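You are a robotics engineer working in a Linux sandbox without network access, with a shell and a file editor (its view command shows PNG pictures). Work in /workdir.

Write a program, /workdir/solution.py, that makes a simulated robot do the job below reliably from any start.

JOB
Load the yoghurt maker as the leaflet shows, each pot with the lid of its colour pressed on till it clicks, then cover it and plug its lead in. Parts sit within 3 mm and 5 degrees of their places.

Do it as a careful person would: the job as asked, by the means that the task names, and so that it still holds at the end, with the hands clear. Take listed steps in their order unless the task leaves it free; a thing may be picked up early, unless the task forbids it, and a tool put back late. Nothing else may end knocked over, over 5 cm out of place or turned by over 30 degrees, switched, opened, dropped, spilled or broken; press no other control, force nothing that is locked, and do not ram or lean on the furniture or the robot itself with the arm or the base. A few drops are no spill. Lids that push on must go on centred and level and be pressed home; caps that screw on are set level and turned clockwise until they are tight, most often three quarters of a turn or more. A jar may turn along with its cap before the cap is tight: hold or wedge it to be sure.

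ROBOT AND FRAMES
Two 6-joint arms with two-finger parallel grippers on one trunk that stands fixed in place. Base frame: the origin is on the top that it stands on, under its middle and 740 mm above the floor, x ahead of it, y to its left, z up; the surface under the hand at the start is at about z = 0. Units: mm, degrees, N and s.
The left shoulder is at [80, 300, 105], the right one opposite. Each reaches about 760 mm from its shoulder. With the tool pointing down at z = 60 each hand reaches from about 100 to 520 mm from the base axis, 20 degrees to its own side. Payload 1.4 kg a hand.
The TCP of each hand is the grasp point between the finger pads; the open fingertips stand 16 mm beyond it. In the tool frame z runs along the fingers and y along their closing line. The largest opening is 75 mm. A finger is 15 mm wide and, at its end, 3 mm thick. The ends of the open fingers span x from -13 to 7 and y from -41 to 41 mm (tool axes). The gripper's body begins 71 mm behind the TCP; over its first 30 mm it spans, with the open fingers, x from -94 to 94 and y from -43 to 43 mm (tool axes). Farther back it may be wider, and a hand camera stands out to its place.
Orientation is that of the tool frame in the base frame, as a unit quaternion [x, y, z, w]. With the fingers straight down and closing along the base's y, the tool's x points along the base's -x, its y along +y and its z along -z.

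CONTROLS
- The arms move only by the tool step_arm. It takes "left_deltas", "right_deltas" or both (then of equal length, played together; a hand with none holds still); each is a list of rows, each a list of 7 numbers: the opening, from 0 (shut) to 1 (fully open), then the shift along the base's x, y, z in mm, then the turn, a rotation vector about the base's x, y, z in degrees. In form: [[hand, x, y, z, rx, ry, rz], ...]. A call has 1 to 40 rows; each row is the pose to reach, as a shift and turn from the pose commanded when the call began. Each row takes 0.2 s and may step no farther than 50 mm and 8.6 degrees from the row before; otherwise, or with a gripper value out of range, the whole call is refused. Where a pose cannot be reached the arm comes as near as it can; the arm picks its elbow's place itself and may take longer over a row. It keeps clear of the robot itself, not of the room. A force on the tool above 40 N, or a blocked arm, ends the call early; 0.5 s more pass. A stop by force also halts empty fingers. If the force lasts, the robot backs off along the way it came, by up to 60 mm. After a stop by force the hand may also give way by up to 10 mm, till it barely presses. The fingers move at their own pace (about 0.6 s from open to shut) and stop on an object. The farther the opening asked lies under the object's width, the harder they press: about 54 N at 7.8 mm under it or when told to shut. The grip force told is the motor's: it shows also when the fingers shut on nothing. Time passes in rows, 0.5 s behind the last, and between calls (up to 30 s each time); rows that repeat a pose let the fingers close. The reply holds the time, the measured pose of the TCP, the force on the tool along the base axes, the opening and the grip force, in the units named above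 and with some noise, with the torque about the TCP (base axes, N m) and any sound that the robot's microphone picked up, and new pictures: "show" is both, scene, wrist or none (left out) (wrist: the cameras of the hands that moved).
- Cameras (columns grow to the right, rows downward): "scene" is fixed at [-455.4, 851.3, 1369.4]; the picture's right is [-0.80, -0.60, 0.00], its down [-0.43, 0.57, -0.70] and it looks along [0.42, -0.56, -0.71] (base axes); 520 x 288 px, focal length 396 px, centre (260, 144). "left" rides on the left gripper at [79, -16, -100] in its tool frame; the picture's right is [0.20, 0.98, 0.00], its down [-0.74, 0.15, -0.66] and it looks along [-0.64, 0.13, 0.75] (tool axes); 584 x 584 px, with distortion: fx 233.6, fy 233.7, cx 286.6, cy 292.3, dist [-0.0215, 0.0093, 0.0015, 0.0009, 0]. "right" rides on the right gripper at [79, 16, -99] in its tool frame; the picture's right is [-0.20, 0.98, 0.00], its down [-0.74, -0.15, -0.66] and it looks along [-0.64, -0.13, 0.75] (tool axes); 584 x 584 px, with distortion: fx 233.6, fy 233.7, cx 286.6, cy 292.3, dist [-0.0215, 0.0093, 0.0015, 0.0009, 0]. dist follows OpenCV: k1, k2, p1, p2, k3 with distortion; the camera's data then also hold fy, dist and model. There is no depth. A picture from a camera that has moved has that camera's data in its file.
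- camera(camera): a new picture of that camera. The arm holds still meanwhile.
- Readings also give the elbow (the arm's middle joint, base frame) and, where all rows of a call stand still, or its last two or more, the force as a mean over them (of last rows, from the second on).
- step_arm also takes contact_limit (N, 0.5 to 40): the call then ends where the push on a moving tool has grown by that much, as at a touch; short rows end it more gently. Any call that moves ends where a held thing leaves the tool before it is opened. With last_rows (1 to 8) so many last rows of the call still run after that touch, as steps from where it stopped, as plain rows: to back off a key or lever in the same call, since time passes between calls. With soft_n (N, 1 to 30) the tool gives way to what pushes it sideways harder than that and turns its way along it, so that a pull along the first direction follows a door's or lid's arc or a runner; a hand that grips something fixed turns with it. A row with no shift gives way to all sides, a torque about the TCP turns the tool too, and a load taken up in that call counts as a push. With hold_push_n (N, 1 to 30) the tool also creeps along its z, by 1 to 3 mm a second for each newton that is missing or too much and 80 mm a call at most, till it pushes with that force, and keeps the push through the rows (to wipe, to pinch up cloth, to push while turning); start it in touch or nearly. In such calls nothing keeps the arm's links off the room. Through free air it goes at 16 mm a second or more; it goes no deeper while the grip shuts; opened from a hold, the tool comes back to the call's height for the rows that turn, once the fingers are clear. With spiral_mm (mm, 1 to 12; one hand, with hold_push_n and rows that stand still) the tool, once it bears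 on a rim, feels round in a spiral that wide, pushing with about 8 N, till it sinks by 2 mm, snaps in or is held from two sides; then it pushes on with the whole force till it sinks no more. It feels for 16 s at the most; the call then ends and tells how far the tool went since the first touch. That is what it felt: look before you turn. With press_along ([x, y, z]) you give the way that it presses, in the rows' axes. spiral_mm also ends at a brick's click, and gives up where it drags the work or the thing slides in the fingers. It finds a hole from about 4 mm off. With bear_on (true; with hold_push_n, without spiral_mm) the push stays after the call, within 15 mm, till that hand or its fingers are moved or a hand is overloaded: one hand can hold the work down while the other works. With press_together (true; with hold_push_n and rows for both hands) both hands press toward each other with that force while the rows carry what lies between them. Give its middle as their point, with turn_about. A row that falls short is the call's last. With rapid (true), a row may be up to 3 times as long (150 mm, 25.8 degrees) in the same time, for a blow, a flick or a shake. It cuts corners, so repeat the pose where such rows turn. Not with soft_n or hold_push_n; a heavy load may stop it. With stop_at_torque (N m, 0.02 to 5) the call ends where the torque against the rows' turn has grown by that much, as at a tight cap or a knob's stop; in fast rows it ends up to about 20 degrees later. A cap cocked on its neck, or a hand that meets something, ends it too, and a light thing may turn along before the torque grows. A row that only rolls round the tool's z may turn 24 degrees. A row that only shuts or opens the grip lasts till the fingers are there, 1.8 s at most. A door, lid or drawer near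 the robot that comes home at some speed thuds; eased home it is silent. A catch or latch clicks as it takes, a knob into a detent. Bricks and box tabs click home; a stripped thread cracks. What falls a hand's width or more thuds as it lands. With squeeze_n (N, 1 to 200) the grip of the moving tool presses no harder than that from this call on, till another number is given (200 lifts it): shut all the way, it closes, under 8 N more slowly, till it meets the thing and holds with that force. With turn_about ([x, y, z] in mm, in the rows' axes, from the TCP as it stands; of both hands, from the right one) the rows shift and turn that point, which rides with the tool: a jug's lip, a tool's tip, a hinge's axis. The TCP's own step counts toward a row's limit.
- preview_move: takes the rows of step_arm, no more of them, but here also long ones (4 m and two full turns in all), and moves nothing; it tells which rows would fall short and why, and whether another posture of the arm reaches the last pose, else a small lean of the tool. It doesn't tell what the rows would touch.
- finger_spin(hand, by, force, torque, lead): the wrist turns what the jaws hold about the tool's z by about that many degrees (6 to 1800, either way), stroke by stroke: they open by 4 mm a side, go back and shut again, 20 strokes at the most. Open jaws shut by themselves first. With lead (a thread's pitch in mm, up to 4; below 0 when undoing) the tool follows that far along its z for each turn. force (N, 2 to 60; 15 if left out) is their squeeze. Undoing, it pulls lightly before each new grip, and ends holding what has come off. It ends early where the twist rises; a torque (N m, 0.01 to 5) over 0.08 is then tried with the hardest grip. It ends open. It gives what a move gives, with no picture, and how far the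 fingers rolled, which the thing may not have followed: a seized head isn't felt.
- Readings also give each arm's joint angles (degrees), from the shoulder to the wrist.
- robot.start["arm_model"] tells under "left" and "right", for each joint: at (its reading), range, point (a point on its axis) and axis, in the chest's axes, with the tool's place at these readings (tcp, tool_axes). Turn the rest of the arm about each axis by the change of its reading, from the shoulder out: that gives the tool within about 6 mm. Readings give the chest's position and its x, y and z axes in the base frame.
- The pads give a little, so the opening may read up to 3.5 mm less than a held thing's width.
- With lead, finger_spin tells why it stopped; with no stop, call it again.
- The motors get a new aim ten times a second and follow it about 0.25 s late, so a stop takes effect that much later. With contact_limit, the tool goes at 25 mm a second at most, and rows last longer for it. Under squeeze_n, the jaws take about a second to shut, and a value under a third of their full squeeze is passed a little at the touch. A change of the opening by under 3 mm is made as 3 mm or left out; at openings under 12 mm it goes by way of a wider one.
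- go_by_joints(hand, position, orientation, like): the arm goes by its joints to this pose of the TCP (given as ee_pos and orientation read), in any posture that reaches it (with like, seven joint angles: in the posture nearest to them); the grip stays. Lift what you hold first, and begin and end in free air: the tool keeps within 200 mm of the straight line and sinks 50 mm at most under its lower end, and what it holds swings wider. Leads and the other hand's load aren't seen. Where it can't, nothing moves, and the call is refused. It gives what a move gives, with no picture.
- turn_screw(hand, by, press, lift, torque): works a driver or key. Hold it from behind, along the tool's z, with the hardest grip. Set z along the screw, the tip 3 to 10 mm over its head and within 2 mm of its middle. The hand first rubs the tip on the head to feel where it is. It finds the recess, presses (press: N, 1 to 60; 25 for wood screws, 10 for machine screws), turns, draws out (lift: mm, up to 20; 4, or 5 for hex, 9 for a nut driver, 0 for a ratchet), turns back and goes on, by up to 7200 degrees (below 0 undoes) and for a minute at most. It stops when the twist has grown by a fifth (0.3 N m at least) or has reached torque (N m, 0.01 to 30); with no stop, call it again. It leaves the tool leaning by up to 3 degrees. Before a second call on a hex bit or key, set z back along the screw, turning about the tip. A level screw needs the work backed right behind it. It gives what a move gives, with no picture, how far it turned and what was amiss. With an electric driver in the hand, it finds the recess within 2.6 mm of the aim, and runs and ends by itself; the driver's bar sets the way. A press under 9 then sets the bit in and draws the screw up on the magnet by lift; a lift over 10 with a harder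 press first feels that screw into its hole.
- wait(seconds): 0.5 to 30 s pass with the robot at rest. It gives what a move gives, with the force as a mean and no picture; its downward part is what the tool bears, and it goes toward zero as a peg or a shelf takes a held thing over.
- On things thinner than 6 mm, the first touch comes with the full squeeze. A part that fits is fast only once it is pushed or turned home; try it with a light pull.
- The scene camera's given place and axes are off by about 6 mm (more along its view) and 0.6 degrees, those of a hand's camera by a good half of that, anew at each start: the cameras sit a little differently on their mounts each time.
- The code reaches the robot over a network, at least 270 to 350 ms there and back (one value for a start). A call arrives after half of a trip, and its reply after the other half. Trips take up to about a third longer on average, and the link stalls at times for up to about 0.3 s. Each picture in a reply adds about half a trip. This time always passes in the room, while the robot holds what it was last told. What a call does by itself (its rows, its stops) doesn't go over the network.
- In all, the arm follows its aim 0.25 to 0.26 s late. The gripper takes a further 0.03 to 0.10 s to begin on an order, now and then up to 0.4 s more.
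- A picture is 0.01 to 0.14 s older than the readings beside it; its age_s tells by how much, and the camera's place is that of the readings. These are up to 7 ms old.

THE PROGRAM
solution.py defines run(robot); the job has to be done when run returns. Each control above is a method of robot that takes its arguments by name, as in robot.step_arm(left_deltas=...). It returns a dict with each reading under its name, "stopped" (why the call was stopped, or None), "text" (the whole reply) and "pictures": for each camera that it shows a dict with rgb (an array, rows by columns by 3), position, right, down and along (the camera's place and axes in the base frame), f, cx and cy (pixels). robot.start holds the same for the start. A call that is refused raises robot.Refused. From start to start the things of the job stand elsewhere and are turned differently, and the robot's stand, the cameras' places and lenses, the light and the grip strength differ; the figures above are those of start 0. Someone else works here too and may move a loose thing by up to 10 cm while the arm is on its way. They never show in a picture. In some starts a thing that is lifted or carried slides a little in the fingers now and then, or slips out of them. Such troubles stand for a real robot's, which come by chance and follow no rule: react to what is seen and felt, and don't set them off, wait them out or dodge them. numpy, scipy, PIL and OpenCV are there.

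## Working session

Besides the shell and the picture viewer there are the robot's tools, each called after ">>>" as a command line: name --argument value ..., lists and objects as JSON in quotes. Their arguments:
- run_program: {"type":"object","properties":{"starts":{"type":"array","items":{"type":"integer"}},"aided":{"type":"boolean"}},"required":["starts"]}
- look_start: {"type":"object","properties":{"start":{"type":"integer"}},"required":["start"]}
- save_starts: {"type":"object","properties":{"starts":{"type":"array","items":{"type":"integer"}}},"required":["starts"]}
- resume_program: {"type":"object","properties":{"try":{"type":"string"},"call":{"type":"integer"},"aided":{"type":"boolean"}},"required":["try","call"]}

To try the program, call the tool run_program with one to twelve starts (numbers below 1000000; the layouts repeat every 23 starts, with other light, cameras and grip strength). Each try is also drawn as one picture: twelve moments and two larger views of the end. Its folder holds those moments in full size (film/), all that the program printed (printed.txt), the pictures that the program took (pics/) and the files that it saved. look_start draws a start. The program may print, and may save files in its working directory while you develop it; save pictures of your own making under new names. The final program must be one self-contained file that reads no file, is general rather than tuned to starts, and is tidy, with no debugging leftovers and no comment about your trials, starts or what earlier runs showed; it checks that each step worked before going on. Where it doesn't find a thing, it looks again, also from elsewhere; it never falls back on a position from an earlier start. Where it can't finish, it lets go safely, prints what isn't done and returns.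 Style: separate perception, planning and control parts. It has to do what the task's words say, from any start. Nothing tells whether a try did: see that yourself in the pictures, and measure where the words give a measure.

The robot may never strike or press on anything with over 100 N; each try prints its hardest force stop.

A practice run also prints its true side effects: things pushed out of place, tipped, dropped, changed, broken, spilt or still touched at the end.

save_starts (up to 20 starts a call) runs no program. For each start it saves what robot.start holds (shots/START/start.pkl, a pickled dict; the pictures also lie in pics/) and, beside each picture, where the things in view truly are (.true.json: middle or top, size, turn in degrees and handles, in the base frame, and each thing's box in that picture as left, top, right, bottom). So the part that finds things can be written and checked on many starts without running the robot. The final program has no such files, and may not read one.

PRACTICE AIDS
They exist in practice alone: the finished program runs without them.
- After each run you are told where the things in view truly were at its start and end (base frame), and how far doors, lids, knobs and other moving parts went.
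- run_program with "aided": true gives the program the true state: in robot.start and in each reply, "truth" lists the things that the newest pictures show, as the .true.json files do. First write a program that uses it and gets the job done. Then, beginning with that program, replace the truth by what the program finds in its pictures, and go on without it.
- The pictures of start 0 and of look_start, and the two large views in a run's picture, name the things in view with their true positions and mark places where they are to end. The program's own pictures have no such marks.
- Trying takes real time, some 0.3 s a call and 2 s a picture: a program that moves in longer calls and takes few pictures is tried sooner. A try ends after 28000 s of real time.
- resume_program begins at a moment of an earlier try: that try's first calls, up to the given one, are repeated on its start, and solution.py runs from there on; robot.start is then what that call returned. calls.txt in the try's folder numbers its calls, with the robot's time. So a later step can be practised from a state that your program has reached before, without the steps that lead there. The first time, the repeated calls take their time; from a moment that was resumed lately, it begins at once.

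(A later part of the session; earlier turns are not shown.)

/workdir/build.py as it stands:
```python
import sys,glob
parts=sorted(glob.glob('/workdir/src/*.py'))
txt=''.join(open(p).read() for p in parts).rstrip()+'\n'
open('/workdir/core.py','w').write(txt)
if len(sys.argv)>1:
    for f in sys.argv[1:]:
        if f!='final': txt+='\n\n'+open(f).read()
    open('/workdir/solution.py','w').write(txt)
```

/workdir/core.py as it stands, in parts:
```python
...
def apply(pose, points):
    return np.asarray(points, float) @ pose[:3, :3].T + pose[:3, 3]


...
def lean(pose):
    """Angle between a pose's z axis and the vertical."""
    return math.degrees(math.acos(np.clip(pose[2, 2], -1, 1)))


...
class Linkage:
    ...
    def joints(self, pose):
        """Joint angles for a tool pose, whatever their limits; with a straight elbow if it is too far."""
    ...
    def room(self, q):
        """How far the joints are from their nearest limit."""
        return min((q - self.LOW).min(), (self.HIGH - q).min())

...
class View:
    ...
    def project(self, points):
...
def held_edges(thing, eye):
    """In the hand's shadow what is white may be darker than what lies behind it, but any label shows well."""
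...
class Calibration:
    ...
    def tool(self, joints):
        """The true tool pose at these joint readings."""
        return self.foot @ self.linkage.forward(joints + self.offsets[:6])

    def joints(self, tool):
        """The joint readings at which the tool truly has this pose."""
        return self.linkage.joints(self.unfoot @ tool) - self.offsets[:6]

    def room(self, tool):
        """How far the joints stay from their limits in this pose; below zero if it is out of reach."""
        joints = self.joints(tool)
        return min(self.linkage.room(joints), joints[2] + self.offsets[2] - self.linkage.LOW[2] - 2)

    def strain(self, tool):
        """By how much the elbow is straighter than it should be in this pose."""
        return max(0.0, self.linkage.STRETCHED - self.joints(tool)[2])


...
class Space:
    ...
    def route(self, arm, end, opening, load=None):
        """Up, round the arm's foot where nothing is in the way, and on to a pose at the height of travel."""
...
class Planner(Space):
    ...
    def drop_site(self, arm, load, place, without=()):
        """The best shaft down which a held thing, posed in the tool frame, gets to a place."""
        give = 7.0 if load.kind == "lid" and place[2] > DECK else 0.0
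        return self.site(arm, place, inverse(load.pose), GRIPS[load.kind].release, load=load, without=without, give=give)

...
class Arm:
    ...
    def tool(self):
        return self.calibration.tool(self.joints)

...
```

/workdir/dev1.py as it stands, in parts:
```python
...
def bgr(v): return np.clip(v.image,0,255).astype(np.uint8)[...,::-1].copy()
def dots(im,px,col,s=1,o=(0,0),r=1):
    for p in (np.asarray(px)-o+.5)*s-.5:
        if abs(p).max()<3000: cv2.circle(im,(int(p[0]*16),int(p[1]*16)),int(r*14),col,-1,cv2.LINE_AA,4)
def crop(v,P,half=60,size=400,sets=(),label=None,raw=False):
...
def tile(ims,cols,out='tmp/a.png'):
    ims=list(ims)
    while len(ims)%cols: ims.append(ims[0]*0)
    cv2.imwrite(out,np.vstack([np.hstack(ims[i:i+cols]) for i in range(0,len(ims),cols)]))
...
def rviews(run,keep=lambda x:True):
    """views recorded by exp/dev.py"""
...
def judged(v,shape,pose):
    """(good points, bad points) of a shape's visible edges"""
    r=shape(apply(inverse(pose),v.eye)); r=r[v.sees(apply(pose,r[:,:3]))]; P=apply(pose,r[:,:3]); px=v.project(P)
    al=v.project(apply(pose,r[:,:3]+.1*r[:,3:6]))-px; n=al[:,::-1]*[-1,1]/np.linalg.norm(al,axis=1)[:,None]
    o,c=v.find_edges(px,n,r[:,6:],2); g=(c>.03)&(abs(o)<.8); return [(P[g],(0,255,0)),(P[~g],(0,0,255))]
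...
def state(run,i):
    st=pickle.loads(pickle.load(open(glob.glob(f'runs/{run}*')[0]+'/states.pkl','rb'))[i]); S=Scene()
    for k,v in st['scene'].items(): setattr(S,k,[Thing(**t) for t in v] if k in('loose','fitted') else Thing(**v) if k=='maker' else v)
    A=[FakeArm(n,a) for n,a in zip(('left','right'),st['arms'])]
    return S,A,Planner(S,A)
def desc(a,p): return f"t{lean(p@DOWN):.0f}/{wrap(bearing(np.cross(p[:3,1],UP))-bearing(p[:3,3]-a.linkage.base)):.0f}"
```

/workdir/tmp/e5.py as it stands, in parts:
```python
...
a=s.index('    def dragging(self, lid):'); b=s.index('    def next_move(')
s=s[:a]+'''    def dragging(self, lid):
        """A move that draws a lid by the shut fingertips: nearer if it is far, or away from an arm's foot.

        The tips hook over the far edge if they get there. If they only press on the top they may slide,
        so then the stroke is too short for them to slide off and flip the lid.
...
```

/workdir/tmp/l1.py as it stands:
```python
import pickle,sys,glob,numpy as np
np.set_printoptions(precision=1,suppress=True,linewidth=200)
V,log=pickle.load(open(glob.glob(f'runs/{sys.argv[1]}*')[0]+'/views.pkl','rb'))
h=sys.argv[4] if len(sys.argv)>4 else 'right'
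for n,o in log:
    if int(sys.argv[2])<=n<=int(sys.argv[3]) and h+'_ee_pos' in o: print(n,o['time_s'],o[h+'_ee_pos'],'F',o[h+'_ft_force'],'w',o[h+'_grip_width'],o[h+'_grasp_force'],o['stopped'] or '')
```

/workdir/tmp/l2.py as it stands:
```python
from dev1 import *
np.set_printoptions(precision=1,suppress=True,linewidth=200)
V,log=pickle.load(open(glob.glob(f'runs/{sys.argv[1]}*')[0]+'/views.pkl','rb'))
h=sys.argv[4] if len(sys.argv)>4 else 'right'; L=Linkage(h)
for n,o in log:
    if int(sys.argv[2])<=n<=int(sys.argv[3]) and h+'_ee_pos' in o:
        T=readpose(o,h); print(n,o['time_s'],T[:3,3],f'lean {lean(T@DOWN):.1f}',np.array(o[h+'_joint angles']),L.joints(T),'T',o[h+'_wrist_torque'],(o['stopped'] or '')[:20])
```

```bash
cd /workdir && ./trc 042_start10 660 715; cat src/55_scene.py
```

```text
662 1256s  sink 2.18 off [-0.5 -0.6] F [-3.   0.4  5.8]
666 1262s  drift 0.8
666 1262s  admit True 0.84/37 [-1.4  0.4  1.3] ([ 356., -300.,   44.]), 0)
666 1262s STEP 17 plug_in () cpu161
668 1268s  confirm plug True [ 285.4 -117.2    3.5] 0.90/45 None
670 1273s  drift 0.84
670 1273s  confirm plug True [ 287.9 -118.1   -1.6] 0.96/45 None
676 1281s  sink 0.41 off [0.6 0.7] F [ 0.  -0.5  0.5]
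680 1287s  load [-1.1 -0.2  9.6] pitch 0.53 lean 0.34 [ 288.3 -116.2   35.5] 0.94/17 0.94/17 w 19.1 None
682 1295s  load [-1.  -0.1  9.8] pitch 0.63 lean 0.97 [ 370.1 -113.2   39.7] 0.94/17 0.94/17 w 19.1 None
682 1295s  socket True [ 366.6 -165.8   -0.5] 0.82/45 0.82/45
685 1299s  load [-0.6 -0.1  9. ] pitch 5.15 lean 2.96 [ 366.9 -127.4   28.8] 0.89/16 1.00/18 w 19.1 None
685 1299s  socket True [ 367.8 -165.8   -0.4] 0.96/48 0.96/48
689 1307s  sink 0.32 off [-0.7 -1.6] F [-2.7 -1.8 -1.4]
690 1308s   bear 1 [-0.4 11.  -1.  -1.   0.4 -0.4] [ 0.9  2.1 -0.3] False
691 1310s   bear 3 [ 0.7  9.6 -1.8 -0.7  0.1 -0.6] [0.4 4.  0. ] False
692 1311s   bear 6 [ 1.3  8.3 -2.3 -0.3 -0.6 -0.7] [1.  7.4 0.8] False
693 1313s   bear 6 [ 1.8  8.1 -1.9 -0.1 -0.7 -0.8] [1.4 9.1 0.8] False
694 1314s   bear 6 [ 1.1  7.5 -1.8 -0.  -0.6 -0.9] [ 0.   6.5 -1.6] False
695 1316s   bear 6 [ 0.6  7.  -2.   0.1 -0.3 -1. ] [-0.7  5.2 -1.5] False
696 1318s   bear 9 [ 0.8  5.  -1.9 -0.2 -0.5 -1.4] [-2.6  5.8 -0.9] False
697 1319s   bear 12 [ 0.9  2.4 -1.5 -0.4 -0.7 -1.9] [-0.5 14.6  3.2] False
698 1321s   bear 15 [ 1.   1.3 -1.4  0.1 -0.7 -2.3] [-1.1 18.   3.6] False
699 1322s   bear 18 [ 1.6  0.5 -1.9  0.6 -0.5 -3.1] [-5.  17.3  0.1] False
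700 1324s   bear 21 [ 1.9 -0.6 -1.8  1.  -0.4 -3.6] [-3.  22.2  4.8] False
701 1326s   bear 24 [ 1.9 -1.8 -2.4  1.2 -0.4 -3.7] [-2.5 25.   4.5] False
702 1327s   bear 27 [ 0.7 -3.3 -4.1  1.1 -0.1 -4.1] [-0.9 28.5  4.9] False
703 1329s   bear 30 [ 0.8 -4.8 -4.5  1.3 -0.1 -4.1] [-3.7 31.1  3.7] False
704 1331s   bear 33 [ 1.3 -6.3 -5.2  1.5 -0.1 -4.2] [-3.2 35.4  3.6] False
705 1334s   bear 15 [ 0.9 -0.5 -5.3  2.7 -0.1 -3.5] [-3.1 14.9  0.4] False
706 1336s   bear 30 [ 1.8 -3.2 -5.1  2.4  0.7 -3.1] [-4.9 23.7  4.5] False
707 1339s   bear 15 [ 1.  -0.9 -4.8  1.5  0.2 -2.5] [-0.8 16.8 -0.2] False
708 1342s ! heard: snap
708 1342s   bear 30 [ 2.  -9.  -3.8 -0.2  0.1 -2.5] [-2.1 28.1  0.8] True
709 1346s   bear 0 [-1.4  0.  -4.8  2.9  0.6 -1.3] [ 1.1  0.1 -4.8] True
713 1352s  drift 0.71
713 1352s  admit True 0.72/36 [-1.9 -1.3  0.3] None

# =============================================================================
# Perception: the map of the table
# =============================================================================

def pose_in_hand(tool, thing):
    """How a standing thing sits between the fingers that have just shut on it, in the tool frame."""
    heading = bearing(np.cross(tool[:3, 1], UP))
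    yaw = heading + 180 if thing.kind == "plug" else heading
    pose = inverse(tool) @ standing(thing.place, yaw)
    up = pose[:3, 2] * [1, 0, 1] / math.hypot(pose[0, 2], pose[2, 2])
    across = np.array([0.0, math.copysign(1, pose[1, 1]), 0.0])
    pose[:3, :3], pose[1, 3] = np.transpose([np.cross(across, up), across, up]), 0.0
    return pose


def measure_load(view, load):
    """Update a held thing's pose in the tool frame: it can slide along the fingers and pivot between them."""
    pivot = shift(*apply(inverse(load.pose), (0, 0, 11)))
    last = view.tool @ load.pose @ pivot

    def shape(eye):
        return held_edges(load, apply(pivot, eye)) - np.r_[pivot[:3, 3], np.zeros(6)]

    def fit_from(x, z, pitch, doubt, reaches):
        return fit_edges(view, shape, last @ shift(x, 0, z) @ turn(1, pitch), [doubt, 0.3, doubt, 0, doubt, 0], reaches)

    def merit(fit):
        change = difference(last, fit.pose)
        return fit.score * (1 - 0.02 * length(change[:3]) - 0.003 * length(change[3:]))

    fit = fit_from(0, 0, 0, 1.5, (4, 3, 2, 2))
    if fit.share < 0.9:
        starts = product((-8, -4, 0, 4, 8), (-12, -8, -4, 0, 4), (-14, -7, 0, 7, 14))
        slid = max((fit_from(*start, 2.5, (7, 4, 3, 2, 2)) for start in starts), key=merit)
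        fit = slid if merit(slid) > 1.05 * merit(fit) + 2 else fit
    if fit.share > 0.55:
        load.pose = inverse(view.tool) @ fit.pose @ inverse(pivot)


class Scene:
    """What the pictures so far tell: the maker, what is in it, the loose things and the bare table."""

    def __init__(self):
        self.maker = None
        self.fitted = []    # things in or on the maker, posed in its frame
        self.loose = []
        self.hints = []     # places where something went missing
        self.bare = np.zeros(GRID.shape[:2], bool)

    def on_maker(self, part):
        return replace(part, pose=self.maker.pose @ part.pose)

    def things(self):
        """Everything known, posed in the base frame."""
        return self.loose + [self.maker] + [self.on_maker(part) for part in self.fitted] if self.maker else self.loose

    def solids(self, without=()):
        return [solid for thing in self.things() if thing not in without for solid in thing.solids]

    def of_kind(self, kind, colour):
        """The loose things of this sort that are worth going to."""
        things = [thing for thing in self.loose if (thing.kind, thing.colour) == (kind, colour)]
        most = max((thing.support for thing in things), default=0)
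        return [thing for thing in things if thing.support > min(0.5 * most, 0.7)]

    def take_in(self, view, held=None):
        """Bring the map up to date with a picture."""
        view.blockers = [thing.blocker for thing in self.things() + [held] if thing and thing not in self.loose]
        self.loose = [thing for thing in self.loose if not self._is_gone(view, thing)]
        for one in find_things(view, 0.7):
            self._add(one)
        view.blockers = []
        table, seen = overhead(view, "table", 0)
        near = np.linalg.norm(GRID - view.eye, axis=2) < 2.3 * view.eye[2]
        self.bare |= ndimage.binary_erosion((table > 0.7) & (seen > 0.9) & near, iterations=2)

    @staticmethod
    def _is_gone(view, thing):
        size = 6 if thing.kind in ("cover", "plug") else 16
        if length(view.eye - thing.place) > 25 * size or thing.error > size:
            return False
        return view.share("table", apply(thing.pose, rings((size, 1.5 * size), MIDDLE[thing.kind]))) > 0.9

    def _add(self, one):
        if apart(one.place, self.maker.place) < RADIUS["maker"] + 15:
            return
        pose, support = standing(one.place, one.yaw), one.share / one.error ** 0.5
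        for thing in sorted(self.loose, key=lambda thing: length(thing.place - one.place)):
            gate = min(70, 15 + 2 * (thing.error + one.error))
            if (thing.kind, thing.colour) == (one.kind, one.colour) and apart(thing.place, one.place) < gate:
                thing.support += support
                if one.error < max(thing.error, 3.5):
                    thing.pose, thing.error = pose, one.error
                return
        if one.error < 5:
            self.loose = [thing for thing in self.loose if "plug" in (thing.kind, one.kind)
                          or apart(thing.place, one.place) > RADIUS[thing.kind] + RADIUS[one.kind] - 20]
        self.loose.append(Thing(one.kind, one.colour, pose, one.error, support))

    def confirm(self, view, thing, doubt):
        """Measure a loose thing in a close picture. False if it is not where it was."""
        view.blockers = [other.blocker for other in self.things() if other is not thing and other.error < 8]
        fit = fit_standing(view, thing, doubt, 5.0, 0.8) or fit_standing(view, thing, doubt + 9, 10.0, 0.8)
        view.blockers = []
        if not fit or not -10 < fit[0].pose[2, 3] < 17:
            return False
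        thing.pose, thing.error, thing.support = fit[0].pose, 1.5, thing.support + 1
        return True

    def forget(self, thing):
        self.loose = [other for other in self.loose if other is not thing]
        self.hints.append(thing.place)

    def lifted(self, thing):
        self.loose.remove(thing)
        self.bare |= np.linalg.norm(GRID - thing.place, axis=2) < RADIUS[thing.kind] + 15

    def track_maker(self, view, held=None, doubt=5.0):
        """Measure the maker, with what stands in it, in a close picture. False if it does not show."""
        parts, sure = [Thing("maker", "white", np.eye(4))] + self.fitted, 0.52
        if held and held.kind == "cover":       # only the lids show well through it
            parts, sure = [part for part in self.fitted if part.kind == "lid"], 0.35

        def fit_from(x, y, doubt):
            return fit_maker(view, shift(x, y, 0) @ self.maker.pose, doubt, partial(stack_edges, parts))

        view.blockers = [held.blocker] if held else []
        fit = best_fit([fit_from(0, 0, doubt / 2), fit_from(0, 0, doubt)])
        if fit.share < sure:    # it may have been moved
            steps = range(-105, 106, 15)
            far = best_fit(fit_from(x, y, 10) for x, y in product(steps, steps) if math.hypot(x, y) < 112)
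            fit = far if far.score > 1.1 * fit.score and far.share > 0.8 * sure else fit
        view.blockers = []
        if fit.share < 0.6 * sure or fit.count < 35:
            return False
        self.maker.pose = standing(apply(fit.pose, DECK * UP) - DECK * UP, bearing(fit.pose[:, 0]))
        return True

    def track_socket(self, view, held):
        """Measure the socket's boss from above."""
        view.blockers = [(held.pose, 18.0, HEIGHT["plug"])]
        fits = [fit_edges(view, boss_edges, self.maker.pose, [doubt, doubt, 0.3, 0, 0, 0.3], reaches)
                for doubt, reaches in ((2, (5, 3, 2, 2)), (6, (20, 14, 10, 6, 4, 3, 2)))]
        view.blockers = []
        fit = max(fits, key=lambda fit: fit.count)
        if fit.share > 0.55 and fit.count > 15:
            self.maker.pose = fit.pose
        return fit.share > 0.55 and fit.count > 15

    def admit(self, view, part):
        """Count a part, posed in the maker's frame, as fitted if the picture shows it there."""
        thing = self.on_maker(part)
        fit = fit_edges(view, thing.edges, thing.pose, [3, 3, 2, 0, 0, 0], (8, 5, 3, 2))
        if fit.share > 0.3:
            self.fitted.append(part)
        return fit.share > 0.3

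    def is_charted(self, place, radius=120.0):
        """Whether the table round a place has been seen to bear nothing but known things."""
        known = self.bare.copy()
        for x, y, size, _ in self.solids():
            known |= np.hypot(GRID[..., 0] - x, GRID[..., 1] - y) < size + 30
        return known[np.linalg.norm(GRID - place * [1, 1, 0], axis=2) < radius].mean() > 0.88

    def has_room(self, thing, place, margin=8.0):
        return all(apart(solid, place) > solid[2] + RADIUS[thing.kind] + margin for solid in self.solids([thing]))

    def free_spots(self, thing):
        """Places on the bare table with room for the thing and for fingers round it."""
        bare = self.bare if thing.kind != "cover" else ndimage.binary_closing(self.bare, iterations=5)
        room = ndimage.distance_transform_edt(bare, CELL)
        for x, y, radius, _ in self.solids([thing]):
            room = np.minimum(room, np.hypot(GRID[..., 0] - x, GRID[..., 1] - y) - radius - 25)
        return GRID[::3, ::3][room[::3, ::3] > RADIUS[thing.kind] - 4]
```

```bash
cd /workdir && grep -n "def held_edges" -A32 src/40_shapes.py; grep -n "def plug_edges" -A32 src/40_shapes.py; grep -n "def fit_edges" -A48 src/30_view.py
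```

```text
81:def held_edges(thing, eye):
82-    """In the hand's shadow what is white may be darker than what lies behind it, but any label shows well."""
83-    if thing.kind == "pot":
84-        tone = np.array(TONES[thing.colour])
85-        return np.vstack([arc(21.5, FILL_LEVEL, ANY, eye, -1, count=32), arc(27.3, 44.1, -tone, eye, 1),
86-                          arc(27.3, 23.8, tone, eye, 1), arc(23.1, 2.5, ANY, eye, 1, count=16)])
87-    rows = thing.edges(eye)
88-    if thing.colour == "white":
89-        rows[:, 6:] = ANY
90-    return rows
91-
92-
93-def maker_edges(eye):
94-    rows = [arc(114.7, 51.3, ANY, eye, -1, count=90)]
95-    for well in WELLS:
96-        rows += [arc(29.7, DECK, ANY, eye, 1, well, 30), arc(28.2, 41.2, ANY, eye, -1, well, 30)]
97-    return np.vstack(rows)
98-
99-
100-def knob_edges(eye):
101-    return np.vstack([arc(14.0, 83.8, ANY, eye, -1, count=32), flanks(15.7, 69.5, 82.5, ANY, eye, 6),
102-                      arc(11.7, 60.3, (-0.6, 0, -0.6), eye, 1, count=32)])
103-
104-
105-def cover_edges(eye):
106-    return np.vstack([knob_edges(eye), arc(107.0, 0.5, (0, -0.5, -0.5), eye, 1, count=40)])
107-
108-
109-def crosses_box(eye, points, low, high):
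110-    """Which sight lines through the points meet a box, before or behind them."""
111-    ray = points - eye
112-    ray = np.where(np.abs(ray) < 1e-9, 1e-9, ray)
113-    one, other = (low - eye) / ray, (high - eye) / ray
139:def plug_edges(eye):
140-    return box_outline(PLUG_BOXES, (0, -0.5, -0.5), eye, 2.5)
141-
142-
143-def boss_edges(eye):
144-    """The outline of the socket's boss where it stands out against the table."""
145-    rows = box_outline([((105, -16.7, 8.7), (132.4, 16.7, 35.3))], TONES["white"], eye, 1.5)
146-    return rows[~crosses_cylinder(eye, eye + 2 * (rows[:, :3] - eye), RADIUS["maker"] + 1.5, HEIGHT["maker"] + 1)]
147-
148-
149-def stack_edges(parts, eye):
150-    """The edges of things that stand together in the maker's frame and hide each other."""
151-    every = []
152-    for part in parts:
153-        rows = part.edges(apply(inverse(part.pose), eye))
154-        rows[:, :3], rows[:, 3:6] = apply(part.pose, rows[:, :3]), rows[:, 3:6] @ part.pose[:3, :3].T
155-        for other in parts:
156-            if other is not part and other.kind in ("pot", "lid"):
157-                rows = rows[~crosses_cylinder(eye - other.place, rows[:, :3] - other.place,
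158-                                              RADIUS[other.kind], HEIGHT[other.kind])]
159-        every.append(rows)
160-    return np.vstack(every)
161-
162-
163-def rings(radii, z, count=16):
164-    return np.vstack([radius * unit(np.arange(count) * 360 / count) + z * UP for radius in radii])
165-
166-
167-def front(radius, levels, eye):
168-    """Points on the side of a cylinder that faces the eye."""
169-    return np.vstack([radius * unit(bearing(eye) + np.linspace(-50, 50, 9)) + z * UP for z in levels])
170-
171-
170:def fit_edges(view, shape, start, freedom, reaches=(8, 5, 3, 2), faint=0.03, masked=True):
171-    """Move a shape from its start pose till its edges lie on those of the picture.
172-
173-    shape(eye) gives the edge samples seen from an eye in its own frame; freedom holds
174-    the expected errors of the start pose, as a shift and a turn in that frame.
175-    """
176-    freedom = np.maximum(np.asarray(freedom, float), 1e-3)
177-    x, nudges = np.zeros(6), np.eye(6) * 0.01
178-    for reach in reaches:
179-        pose = start @ twist(x)
180-        rows = shape(apply(inverse(pose), view.eye))
181-        if masked and len(rows):
182-            rows = rows[view.sees(apply(pose, rows[:, :3]))]
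183-        if len(rows) < 6:
184-            return Fit(start, 0.0, 0)
185-        points = rows[:, :3]
186-        pixels = view.project(apply(pose, points))
187-        along = view.project(apply(pose, points + 0.1 * rows[:, 3:6])) - pixels
188-        normals = along[:, ::-1] * [-1, 1] / np.maximum(np.linalg.norm(along, axis=1), 1e-9)[:, None]
189-        offsets, contrast = view.find_edges(pixels, normals, rows[:, 6:], reach)
190-        slopes = np.stack([((view.project(apply(start @ twist(x + nudge), points)) - pixels) * normals).sum(1)
191-                           for nudge in nudges], 1) / 0.01
192-        step, scale = np.zeros(6), max(0.5, reach / 4)
193-        for width in (4, 2, 1, 1):
194-            misses = offsets - slopes @ step
195-            weights = (contrast > faint) / (1 + (misses / (scale * width)) ** 2) / (2 * scale) ** 2
196-            information = slopes.T @ (slopes * weights[:, None]) + np.diag(freedom ** -2)
197-            step = np.linalg.solve(information, slopes.T @ (weights * offsets) - x / freedom ** 2)
198-        x = x + step
199-    tolerance = np.clip(PLAY * view.focal[0] / np.linalg.norm(apply(pose, points) - view.eye, axis=1), 0.8, 1.6)
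200-    good = (contrast > faint) & (np.abs(offsets - slopes @ step) < tolerance)
201-    return Fit(start @ twist(x), float(good.mean()), int(good.sum()))
202-
203-
204-def finger_edges(_eye):
205-    """The outline of the fully open fingers."""
206-    near, far, outer = [6.55, 37.5, 15.9], [-6.5, 37.5, 15.9], [6.55, 40, 15.9]
207-    bend, root, knee, hip = [-16.6, 37.5, 1.6], [-41.2, 37.5, -35.2], [9, 43.4, -14.2], [10.4, 52.7, -40]
208-    rows = np.vstack([edge(near, far, DARK, 3), edge(far, bend, DARK, 5), edge(bend, root, DARK, 9),
209-                      edge(knee, outer, DARK, 8), edge(hip, knee, DARK, 10), edge(outer, near, DARK, 1)])
210-    return np.vstack([rows, rows * [1, -1, 1, -1, 1, -1, 1, 1, 1]])
211-
212-
213-def measure_mount(views):
214-    """The camera's true place on the hand, from where the open fingers show in the pictures."""
215-    errors = []
216-    for view in views:
217-        fit = fit_edges(view, finger_edges, view.tool, [3.3, 3.3, 3.5, 0.35, 0.35, 0.35],
218-                        (16, 12, 8, 5, 3, 2), masked=False)
```

```bash
cd /workdir && cat > tmp/r1.py <<'EOF'
from dev1 import *
ims=[]
for run,ns in (('042_start10',(680,682,685)),('042_start8',(720,722,724))):
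    V=rviews(run,lambda x:x['n']>=ns[0]-1)
    keys=sorted(V)
    for n in ns:
        v=V[n]; nxt=[k for k in keys if k>n]
        load=v.load
        P=v.tool@load.pose
        ims.append(crop(v,apply(P,[0,0,8]),half=50,size=420,sets=judged(v,lambda e:held_edges(load,e),P),label=f'{run} {n}'))
tile(ims,3)
EOF
./py tmp/r1.py
```

```text
(no output)
```

View /workdir/tmp/a.png

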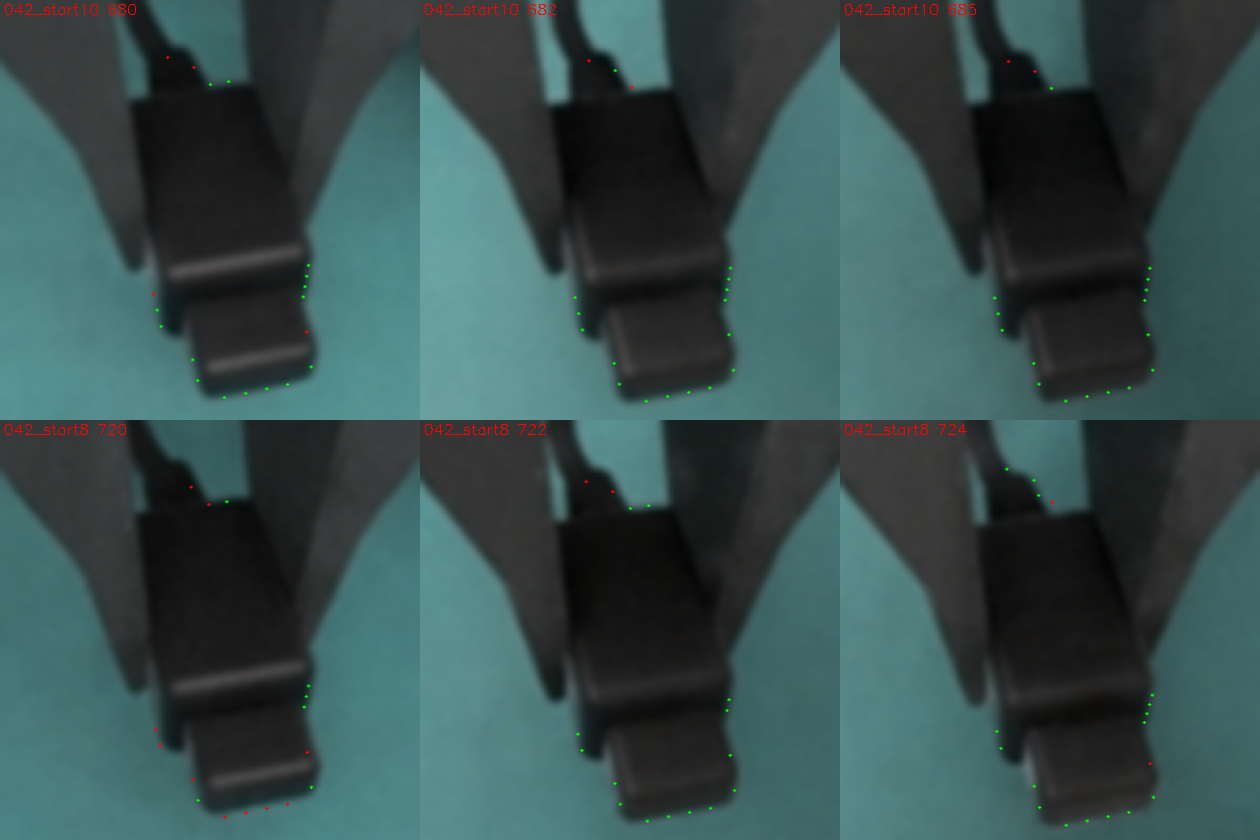

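```bash
cd /workdir && ./trc 042_start13 223 265; ./trc 042_start13 514 549; ./trc 042_start13 666 740
```

```text
223 412s  drift 0.51
223 412s  admit True 0.84/62 [-0.6 -1.6 -0.2] ([465., 173.,  24.]), 0)
223 412s STEP 6 load_pot ('yellow', 1) cpu63
223 412s plan 3 fit left yellow pot [301.2 -27.8   0. ] t15/0 [436.9 231.8  25.7] 1.88
225 420s  confirm yellow pot True [300.7 -27.2   0.4] 0.83/60 ([287., -27.,   0.]), 0)
225 420s plan 1 fit left yellow pot [300.7 -27.2   0.4] t15/0 [436.9 231.8  25.7] 1.88
228 425s  confirm yellow pot True [299.2 -28.3   1.4] 0.85/61 ([287., -27.,   0.]), 0)
238 438s  sink 0.05 off [0.4 0.3] F [-0.8 -0.6  1.2]
242 444s  drift 0.51
242 444s  load [ 0.4 -0.2 39.3] pitch 15.27 lean 0.65 [299.6 -26.7  58. ] 1.00/52 1.00/52 w 52.9 ([287., -27.,  56.]), 1)
244 450s  load [ 0.3 -0.4 39.4] pitch 15.05 lean 0.2 [439.4 232.8 118.2] 0.98/51 0.98/51 w 52.9 ([427., 232., 117.]), 0)
244 450s  maker True [406.5 164.3   1.6] 66.22 0.70/252 n2 ([395. , 161.6,   0. ]), 66.0)
246 454s  load [ 0.  -0.3 39.5] pitch 14.9 lean 0.63 [434.3 230.8  65.2] 0.98/51 0.98/51 w 52.9 ([421., 231.,  64.]), 1)
246 454s  maker True [406.5 163.3   1.2] 66.13 0.72/221 n2 ([395. , 161.6,   0. ]), 66.0)
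249 458s  load [ 0.1 -0.4 39.6] pitch 14.86 lean 0.48 [434.9 229.5  56.3] 0.94/49 0.94/49 w 52.9 ([422., 230.,  55.]), 1)
249 458s  maker True [406.7 163.1   1.2] 66.02 0.72/206 n2 ([395. , 161.6,   0. ]), 66.0)
261 473s  sink -0.82 off [-0.1  0.1] F [-1.   0.5  7. ]
265 478s  drift 0.52
265 478s  admit True 0.89/66 [ 0.5  0.8 -1. ] ([422., 230.,  24.]), 0)
265 478s STEP 7 load_pot ('yellow', 3) cpu69
265 478s plan 2 fit left yellow pot [107.5 123.7   0. ] t15/30 [335.1 155.6  25.2] 2.3
514 918s  admit True 0.98/47 [-0.8  0.2 -0.5] ([465., 173.,  76.]), 0)
514 918s STEP 13 lid_pot ('yellow', 1) cpu108
514 918s plan 3 fit left yellow lid [484.4 495.8   0. ] t15/0 [436.2 227.4  78.3] 4.03
516 929s  confirm yellow lid True [481.5 493.3   0.4] 0.96/44 ([466., 490.,   0.]), 0)
516 929s plan 1 fit left yellow lid [481.5 493.3   0.4] t15/0 [436.2 227.4  78.3] 3.93
519 935s  drift 0.88
519 935s  confirm yellow lid True [481.2 492.2   0.9] 1.00/47 ([466., 490.,   0.]), 0)
524 942s  sink 0.03 off [-0.   0.5] F [-0.9  0.   0.7]
528 948s  drift 0.57
528 948s  load [ 0.2 -0.2 11.1] pitch 14.26 lean 0.77 [482.6 492.4  59.4] 1.00/36 1.00/36 w 54.2 ([468., 491.,  57.]), 0)
530 954s  load [ 0.1 -0.3 11.1] pitch 14.15 lean 0.51 [438.  227.8 118.2] 0.97/35 0.97/35 w 54.0 ([425., 227., 118.]), 1)
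530 954s  maker True [406.8 165.1   1.2] 66.25 0.55/246 n2 ([395. , 161.6,   0. ]), 66.0)
532 958s  load [ 0.1 -0.3 11.2] pitch 14.02 lean 0.37 [435.3 231.  108.5] 0.97/35 0.97/35 w 54.0 ([422., 230., 108.]), 1)
532 958s  maker True [406.9 165.1   1.8] 66.31 0.55/239 n2 ([395. , 161.6,   0. ]), 66.0)
534 960s  load [ 0.  -0.4 11.4] pitch 13.71 lean 0.14 [435.3 231.1  97.8] 1.00/36 1.00/36 w 54.0 ([422., 230.,  97.]), 1)
534 960s  maker True [406.6 164.8   1.6] 66.18 0.55/224 n2 ([395. , 161.6,   0. ]), 66.0)
540 968s  sink -0.59 off [ 0.4 -0.2] F [ 0.9 -0.6  6.5]
541 970s   bear 6 [ 0.2 -0.6 -1.1 -0.1 -0.2  0.2] [ 1.  -0.4  9.9] False
542 971s   bear 9 [ 0.3 -0.7 -1.9 -0.1 -0.2  0.1] [-3.3  0.5 13.7] False
543 973s   bear 12 [ 0.3 -0.9 -2.6 -0.1  0.  -0.1] [-1.3  0.6 19.1] False
544 974s ! heard: snap
544 974s   bear 15 [-0.8 -1.  -4.1 -0.1 -0.1 -0.2] [-0.7  0.5 24.9] True
545 976s   bear 0 [-0.3 -0.7 -1.7 -0.2 -0.5 -0.2] [ 1.9 -0.6  6.7] True
549 981s  admit True 0.98/45 [ 0.  -0.9 -1.9] ([423., 230.,  76.]), 0)
549 981s STEP 14 lid_pot ('yellow', 3) cpu115
549 981s plan 2 fit left yellow lid [ 271.5 -166.     0. ] t20/0 [335.  157.1  78.1] 4.55
666 1196s  admit True 0.96/46 [ 0.1 -0.3  0.2] ([438., 107.,  76.]), 0)
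666 1196s STEP 16 put_cover_on () cpu135
666 1196s plan 1
666 1196s lookout [813.6 314.1   0. ]
668 1204s  confirm cover True [799.  319.6   5.8] 0.90/53 ([784., 320.,   0.]), 0)
668 1204s plan 1 stage left cover [799.  319.6   5.8] t72/0 [345. 420.   0.] 9.94
671 1215s  confirm cover True [801.3 318.1  12.8] 0.86/38 ([784., 320.,   0.]), 0)
671 1215s plan 1 stage left cover [801.3 318.1  12.8] t76/0 [345. 420.   0.] 11.07
675 1222s  confirm cover True [808.4 318.8  13.9] 0.86/38 ([784., 320.,   0.]), 0)
685 1235s  sink 0.21 off [-0.2 -0.3] F [-2.9  0.1  1.6]
689 1241s  drift 1.2
689 1241s  load [-3.4  0.  83. ] pitch 75.42 lean 1.97 [792.4 317.1  57.4] 0.11/3 0.47/16 w 30.9 ([758., 319.,  36.]), 2)
692 1254s  load [-3.4  0.  83. ] pitch 75.42 lean 1.71 [345.  414.2 138.5] 0.15/4 0.37/16 w 30.8 ([349., 445., 196.]), 125)
694 1260s  drift 1.1
694 1260s  load [ 5.6 -0.2 96.2] pitch 62.62 lean 11.27 [346.8 426.7  12.4] 0.44/12 0.58/25 w 30.8 ([345., 447.,  82.]), 125)
704 1273s  sink -10.78 off [-0.   0.6] F [-1.7  0.4  5.1]
708 1279s plan 1 fit left cover [349.7 433.8   0. ] t25/0 [408.1 166.8  46.3] 1.64
710 1285s  confirm cover False [349.7 433.8   0. ] 0.22/10 ([329., 455.,   0.]), 180)
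710 1285s plan 0
710 1285s lookout [349.7 433.8   0. ]
712 1289s  drift 1.12
712 1289s plan 0
712 1289s lookout [492.1 134.6   2.3]
714 1295s plan 0
714 1295s lookout [320. 300.   0.]
716 1302s plan 0
716 1302s lookout [540. 300.   0.]
718 1308s plan 0
718 1308s lookout [243.8 483.8   0. ]
720 1316s plan 0
720 1316s lookout [399.4 639.4   0. ]
722 1322s plan 0
722 1322s lookout [243.8 116.2   0. ]
724 1330s plan 0
724 1330s lookout [399.4 -39.4   0. ]
726 1337s plan 0
726 1337s lookout [ 320. -300.    0.]
727 1346s ! left hand : row 34 (row 34: joint 4 at its end (1 is at the shoulder); short by 13.0 mm and 5.0 degrees)
728 1347s ! left hand : row 1 (row 1: joint 4 at its end (1 is at the shoulder); short by 7.0 mm and 2.0 degrees)
729 1348s ! left hand : row 1 (row 1: joint 4 at its end (1 is at the shoulder); short by 15.0 mm and 5.0 degrees)
731 1354s plan 0
731 1354s lookout [ 243.8 -116.2    0. ]
733 1360s plan 0
733 1360s lookout [399.4  39.4   0. ]
735 1366s plan 0
735 1366s lookout [ 243.8 -483.8    0. ]
737 1375s plan 0
737 1375s TROUBLE put_cover_on no cover is to be found within reach
739 1379s plan 0
739 1379s lookout [492.1 134.6   2.3]
```

```bash
cd /workdir && cat > tmp/r2.py <<'EOF'
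from dev1 import *
V=rviews('042_start13',lambda x:666<=x['n']<=710)
print(sorted(V))
ims=[]
for n in (668,671,675,689,692,694):
    v=V[n]; im=bgr(v)
    th=v.load and replace(v.load,pose=v.tool@v.load.pose) or [t for t in v.scene.loose if t.kind=='cover'][0]
    for pts,col in judged(v,th.edges,th.pose): dots(im,v.project(pts),col)
    im=im[::-1,::-1].copy(); cv2.putText(im,str(n),(3,14),0,.5,(0,0,255),1); ims.append(im)
tile(ims,3)
EOF
./py tmp/r2.py; ./py tmp/l1.py 042_start13 675 694 left; ls runs/042_start13/film
```

```text
[666, 668, 671, 675, 689, 692, 694, 708, 710]
675 1221.5 [780.0, 323.7, 138.9] F [1.3, 1.5, -0.2] w 59.6 0.0 
676 1223.7 [791.9, 321.2, 95.1] F [-0.7, 0.8, 0.8] w 59.6 0.0 
677 1225.1 [798.9, 322.3, 103.7] F [-0.7, 0.3, 1.2] w 59.6 0.0 
678 1226.5 [793.0, 324.0, 82.9] F [-3.4, -0.5, -0.1] w 59.6 0.1 
679 1227.7 [794.4, 323.5, 89.0] F [3.1, -0.7, -1.0] w 59.6 0.1 
680 1229.0 [796.8, 323.1, 97.3] F [0.6, -0.6, -0.3] w 59.6 0.0 
681 1230.5 [794.9, 322.9, 97.1] F [-4.3, -0.3, 0.4] w 59.6 0.2 
682 1231.8 [793.8, 323.7, 84.9] F [-4.0, -0.1, 0.6] w 59.6 0.1 
683 1233.0 [794.0, 322.8, 81.2] F [-4.1, -1.1, -0.5] w 59.6 0.1 
684 1234.2 [793.4, 322.5, 75.0] F [-5.5, 0.7, -0.4] w 59.6 0.0 
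685 1235.4 [794.0, 322.6, 73.0] F [-2.9, 0.1, 1.6] w 59.6 0.0 
686 1237.1 [795.0, 323.3, 73.6] F [0.8, 0.3, 1.2] w 30.9 54.1 
687 1238.5 [791.3, 322.3, 74.1] F [3.3, -0.8, -3.0] w 30.9 53.9 
688 1240.3 [782.3, 321.4, 119.2] F [2.9, 0.2, -1.6] w 30.9 53.5 
689 1241.3 [782.2, 321.4, 118.0] F [2.4, -0.1, -2.2] w 30.9 54.1 
690 1251.7 [338.6, 407.1, 211.6] F [-1.2, 0.1, -3.2] w 30.8 53.8 
691 1252.7 [338.3, 407.1, 211.5] F [-1.4, 1.8, -2.9] w 30.8 54.2 
692 1253.7 [338.3, 407.2, 211.6] F [-1.0, 1.1, -3.6] w 30.8 54.3 
693 1258.6 [332.6, 408.6, 98.0] F [-0.7, -0.9, -1.3] w 30.8 54.2 
694 1259.6 [333.5, 408.0, 98.2] F [-0.6, -0.4, -2.0] w 30.8 54.4 
00_0s.png
01_48s.png
02_117s.png
03_191s.png
04_295s.png
05_409s.png
06_623s.png
07_812s.png
08_1005s.png
09_1235s.png
10_1451s.png
11_1756s.png
```

View /workdir/tmp/a.png

```text
The path /workdir/tmp/a.png does not exist. Please provide a valid path.
```

View /workdir/tmp/a.png

```text
The path /workdir/tmp/a.png does not exist. Please provide a valid path.
```

```bash
cd /workdir && ls -la tmp/a.png; cat py; ./py tmp/r2.py; ls -la tmp/a.png; df -h . | tail -1; du -sh runs
```

```text
#!/bin/bash
rm -f /workdir/tmp/a.png
OMP_NUM_THREADS=1 OPENBLAS_NUM_THREADS=1 PYTHONPATH=/workdir:$PYTHONPATH exec python3 "$@"
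[666, 668, 671, 675, 689, 692, 694, 708, 710]
-rw-r--r-- 1 agent agent 2166097 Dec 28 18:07 tmp/a.png
/dev/vda        252G  6.2G   76G   8% /
4.3G	runsls: cannot access 'tmp/a.png': No such file or directory
```

View /workdir/tmp/a.png

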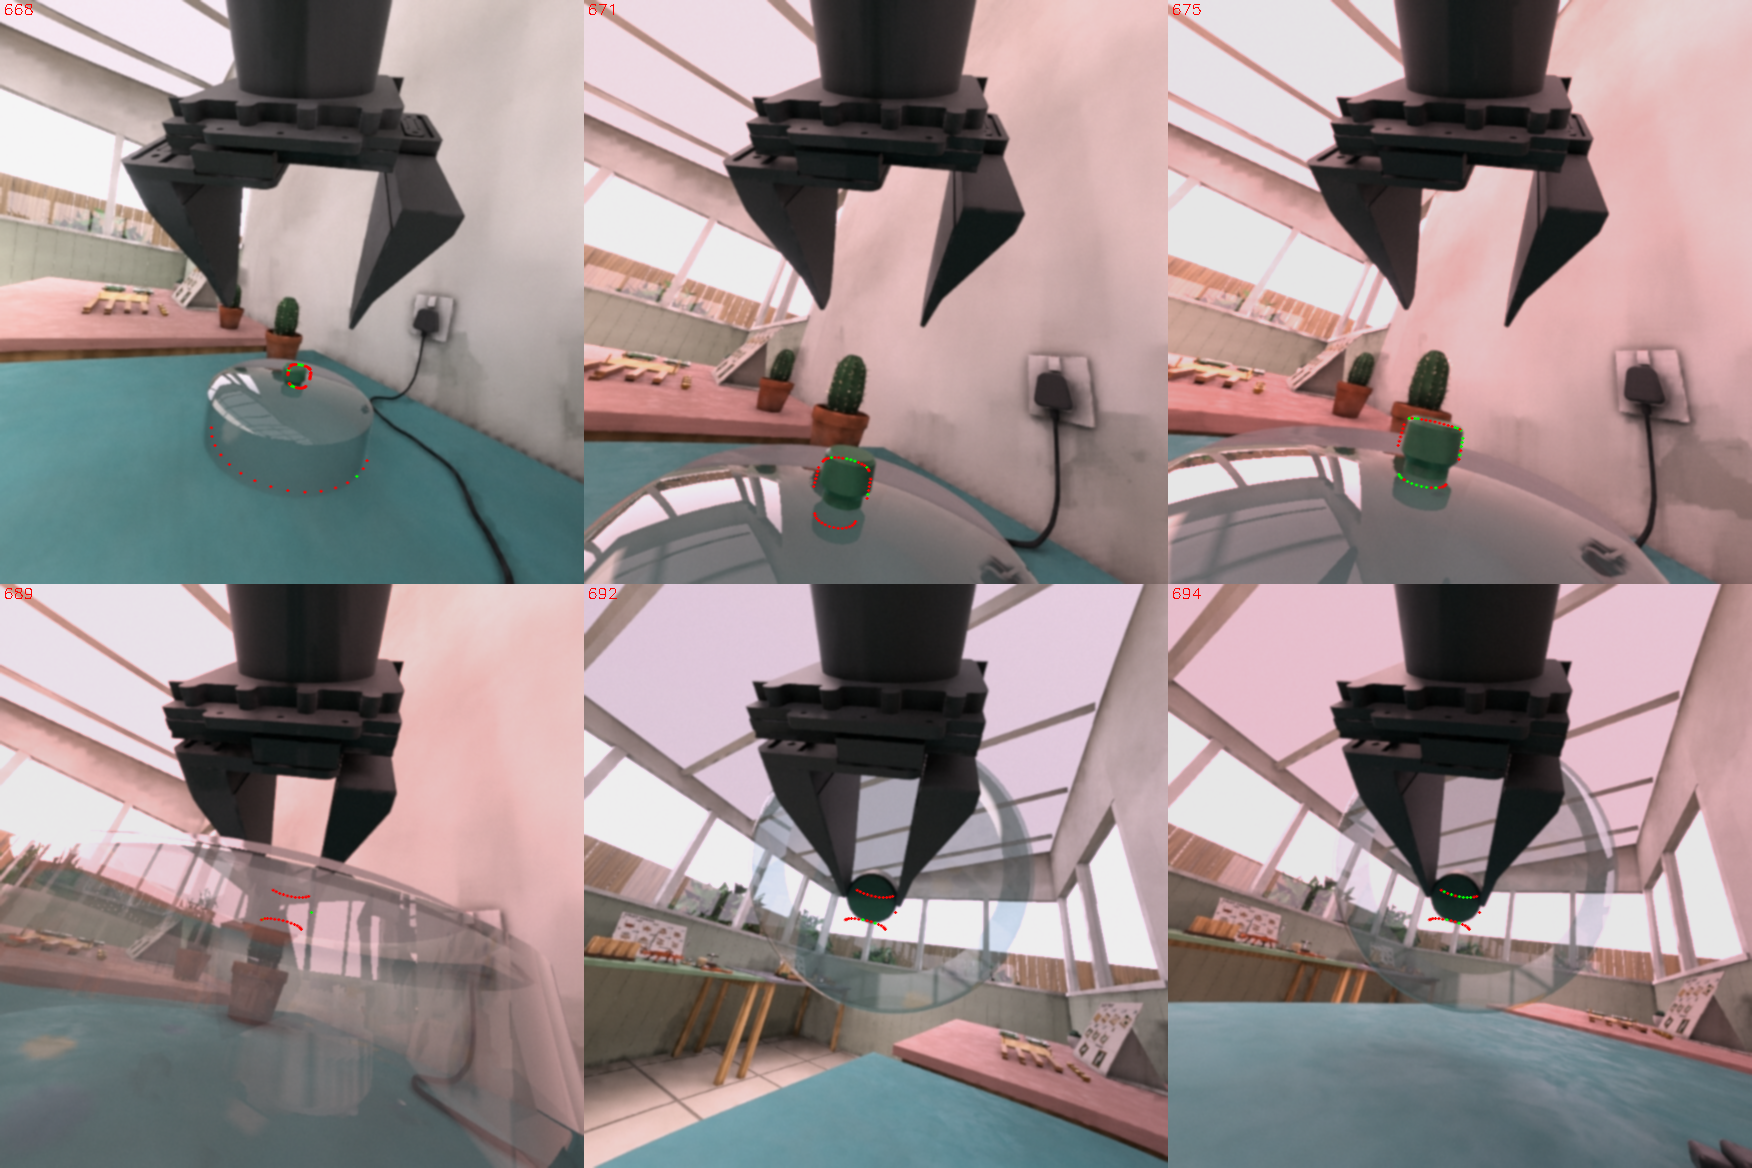

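```bash
cd /workdir && cat > tmp/r3.py <<'EOF'
from dev1 import *
V=rviews('042_start13',lambda x:x['n']in(689,692))
S,A,P=state('042_start13',16); v=V[689]; a=A[0]; a.tool=v.tool; a.load=v.load
S.loose=v.scene.loose
print(P.ceiling,a.calibration.room(a.tool),a.calibration.strain(a.tool),[ (t.name,t.place) for t in S.loose])
sh=P.drop_site(a,a.load,np.array([345,420,0.]))
R=P.route(a,sh.top,31,a.load)
for p in R:
    c=p@a.load.pose; print(p[:3,3],desc(a,p),c[:3,3],round(lean(c)),a.calibration.joints(p))
EOF
./py tmp/r3.py; ./py tmp/l2.py 042_start13 686 692 left
```

```text
118.0 6.12213820279192 8.380089309860924 [('plug', array([479.05, 358.34,   0.  ]))]
[783.31 316.92 143.05] t73/0 [792.44 317.11  57.43] 2 [-1.76 70.61 20.62 20.36 89.34 -1.45]
[776.91 316.77 160.9 ] t73/0 [786.04 316.96  75.27] 2 [-1.77 67.48 22.72 21.39 89.33 -1.45]
[770.52 316.62 178.75] t73/0 [779.64 316.81  93.12] 2 [-1.77 65.5  22.46 23.64 89.33 -1.46]
[760.92 316.4  196.6 ] t73/0 [770.04 316.59 110.97] 2 [-1.78 60.75 27.57 23.27 89.32 -1.46]
[753.72 316.23 214.45] t73/0 [762.84 316.42 128.82] 2 [-1.79 59.41 25.93 26.26 89.31 -1.46]
[743.32 315.99 232.3 ] t73/0 [752.45 316.18 146.67] 2 [-1.8  55.84 28.51 27.24 89.31 -1.46]
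[713.89 315.3  232.3 ] t73/0 [723.02 315.49 146.67] 2 [-1.79 42.07 53.43 16.09 89.31 -1.46]
[684.46 314.61 232.3 ] t73/0 [693.59 314.8  146.67] 2 [-1.79 33.29 67.79 10.51 89.32 -1.46]
[655.03 313.92 232.3 ] t73/0 [664.16 314.11 146.67] 2 [-1.78 25.85 79.01  6.73 89.32 -1.46]
[625.61 313.23 232.3 ] t73/0 [634.73 313.42 146.67] 2 [-1.78 19.03 88.5   4.07 89.33 -1.46]
[596.18 312.54 232.3 ] t73/0 [605.3  312.73 146.67] 2 [-1.77 12.51 96.8   2.28 89.33 -1.45]
[566.75 311.86 232.3 ] t73/0 [575.87 312.05 146.67] 2 [ -1.76   6.13 104.21   1.26  89.34  -1.45]
[537.32 311.17 232.3 ] t73/0 [546.44 311.36 146.67] 2 [ -1.75  -0.24 110.86   0.98  89.35  -1.45]
[507.89 310.48 232.3 ] t73/0 [517.01 310.67 146.67] 2 [ -1.74  -6.69 116.83   1.45  89.36  -1.45]
[478.46 309.79 232.3 ] t73/0 [487.58 309.98 146.67] 2 [ -1.73 -13.3  122.17   2.72  89.37  -1.44]
[449.03 309.1  232.3 ] t73/0 [458.15 309.29 146.67] 2 [ -1.71 -20.1  126.86   4.83  89.39  -1.44]
[419.6  308.41 232.3 ] t73/0 [428.72 308.6  146.67] 2 [ -1.69 -27.13 130.88   7.84  89.41  -1.43]
[390.17 307.72 232.3 ] t73/0 [399.29 307.92 146.67] 2 [ -1.66 -34.38 134.19  11.79  89.43  -1.42]
[360.74 307.04 232.3 ] t73/0 [369.86 307.23 146.67] 2 [ -1.63 -41.79 136.72  16.67  89.47  -1.41]
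[360.44 315.05 231.99] t74/4 [369.72 316.17 146.38] 2 [  0.2  -41.72 136.85  16.47  96.13   0.5 ]
[359.94 323.06 231.68] t74/7 [369.27 325.12 146.1 ] 2 [  1.96 -41.34 136.82  16.34 102.74   2.43]
[359.21 331.05 231.36] t74/11 [368.53 334.05 145.81] 2 [  3.6  -40.64 136.64  16.29 109.22   4.41]
[358.28 339.02 231.05] t74/14 [367.49 342.97 145.53] 1 [  5.06 -39.65 136.29  16.36 115.51   6.48]
[357.13 346.96 230.74] t74/18 [366.14 351.85 145.25] 1 [  6.3  -38.38 135.76  16.6  121.55   8.68]
[355.77 354.87 230.43] t74/22 [364.5  360.67 144.96] 1 [  7.28 -36.85 135.03  17.09 127.33  11.07]
[354.21 362.74 230.12] t75/25 [362.57 369.44 144.68] 1 [  8.   -35.09 134.08  17.91 132.8   13.7 ]
[352.43 370.57 229.81] t75/29 [360.34 378.13 144.4 ] 1 [  8.44 -33.1  132.88  19.19 137.96  16.67]
[350.44 378.34 229.5 ] t75/32 [357.82 386.73 144.12] 1 [  8.62 -30.9  131.39  21.06 142.79  20.1 ]
[348.25 386.06 229.19] t75/36 [355.03 395.23 143.84] 0 [  8.54 -28.47 129.55  23.73 147.28  24.14]
[345.85 393.72 228.88] t75/39 [351.95 403.62 143.56] 0 [  8.22 -25.78 127.3   27.45 151.41  29.02]
[343.25 401.31 228.57] t75/43 [348.61 411.88 143.28] 0 [  7.68 -22.76 124.51  32.54 155.15  35.02]
[340.45 408.82 228.26] t75/47 [345. 420. 143.] 0 [  6.92 -19.29 121.06  39.41 158.44  42.53]
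[340.45 408.82 228.26] t75/47 [345. 420. 143.] 0 [  6.92 -19.29 121.06  39.41 158.44  42.53]
686 1237.1 [795.  323.3  73.6] lean 70.4 [-1.9 72.6  0.  28.5  8.7 89.3 -1.5] [-1.9 72.5 28.6  8.5 89.3 -1.5] T [-0.05, 0.11, 0.01] 
687 1238.5 [791.3 322.3  74.1] lean 68.0 [-1.8 75.3  0.  20.8 15.9 89.3 -1.5] [-1.8 75.1 21.3 15.6 89.3 -1.5] T [0.01, 0.05, -0.01] 
688 1240.3 [782.3 321.4 119.2] lean 68.6 [-1.8 70.8  0.  20.1 20.6 89.3 -1.5] [-1.7 70.4 20.9 20.1 89.5 -1.5] T [-0.02, 0.0, -0.02] 
689 1241.3 [782.2 321.4 118. ] lean 68.4 [-1.8 70.8  0.  20.3 20.6 89.3 -1.5] [-1.8 70.6 20.6 20.4 89.3 -1.5] T [-0.02, 0.05, -0.01] 
690 1251.7 [338.6 407.1 211.6] lean 71.6 [  7.1 -19.1   0.  120.8  40.2 156.5  42.1] [  7.1 -19.2 120.9  40.1 156.4  41.9] T [-0.14, 0.04, -0.03] 
691 1252.7 [338.3 407.1 211.5] lean 71.7 [  7.1 -19.1   0.  120.8  40.3 156.6  42.3] [  7.1 -19.2 120.9  40.3 156.5  42.2] T [-0.12, 0.06, -0.01] 
692 1253.7 [338.3 407.2 211.6] lean 71.7 [  7.1 -19.1   0.  120.8  40.3 156.6  42.3] [  7.1 -19.1 120.8  40.3 156.6  42.2] T [-0.09, 0.05, -0.05] 
```

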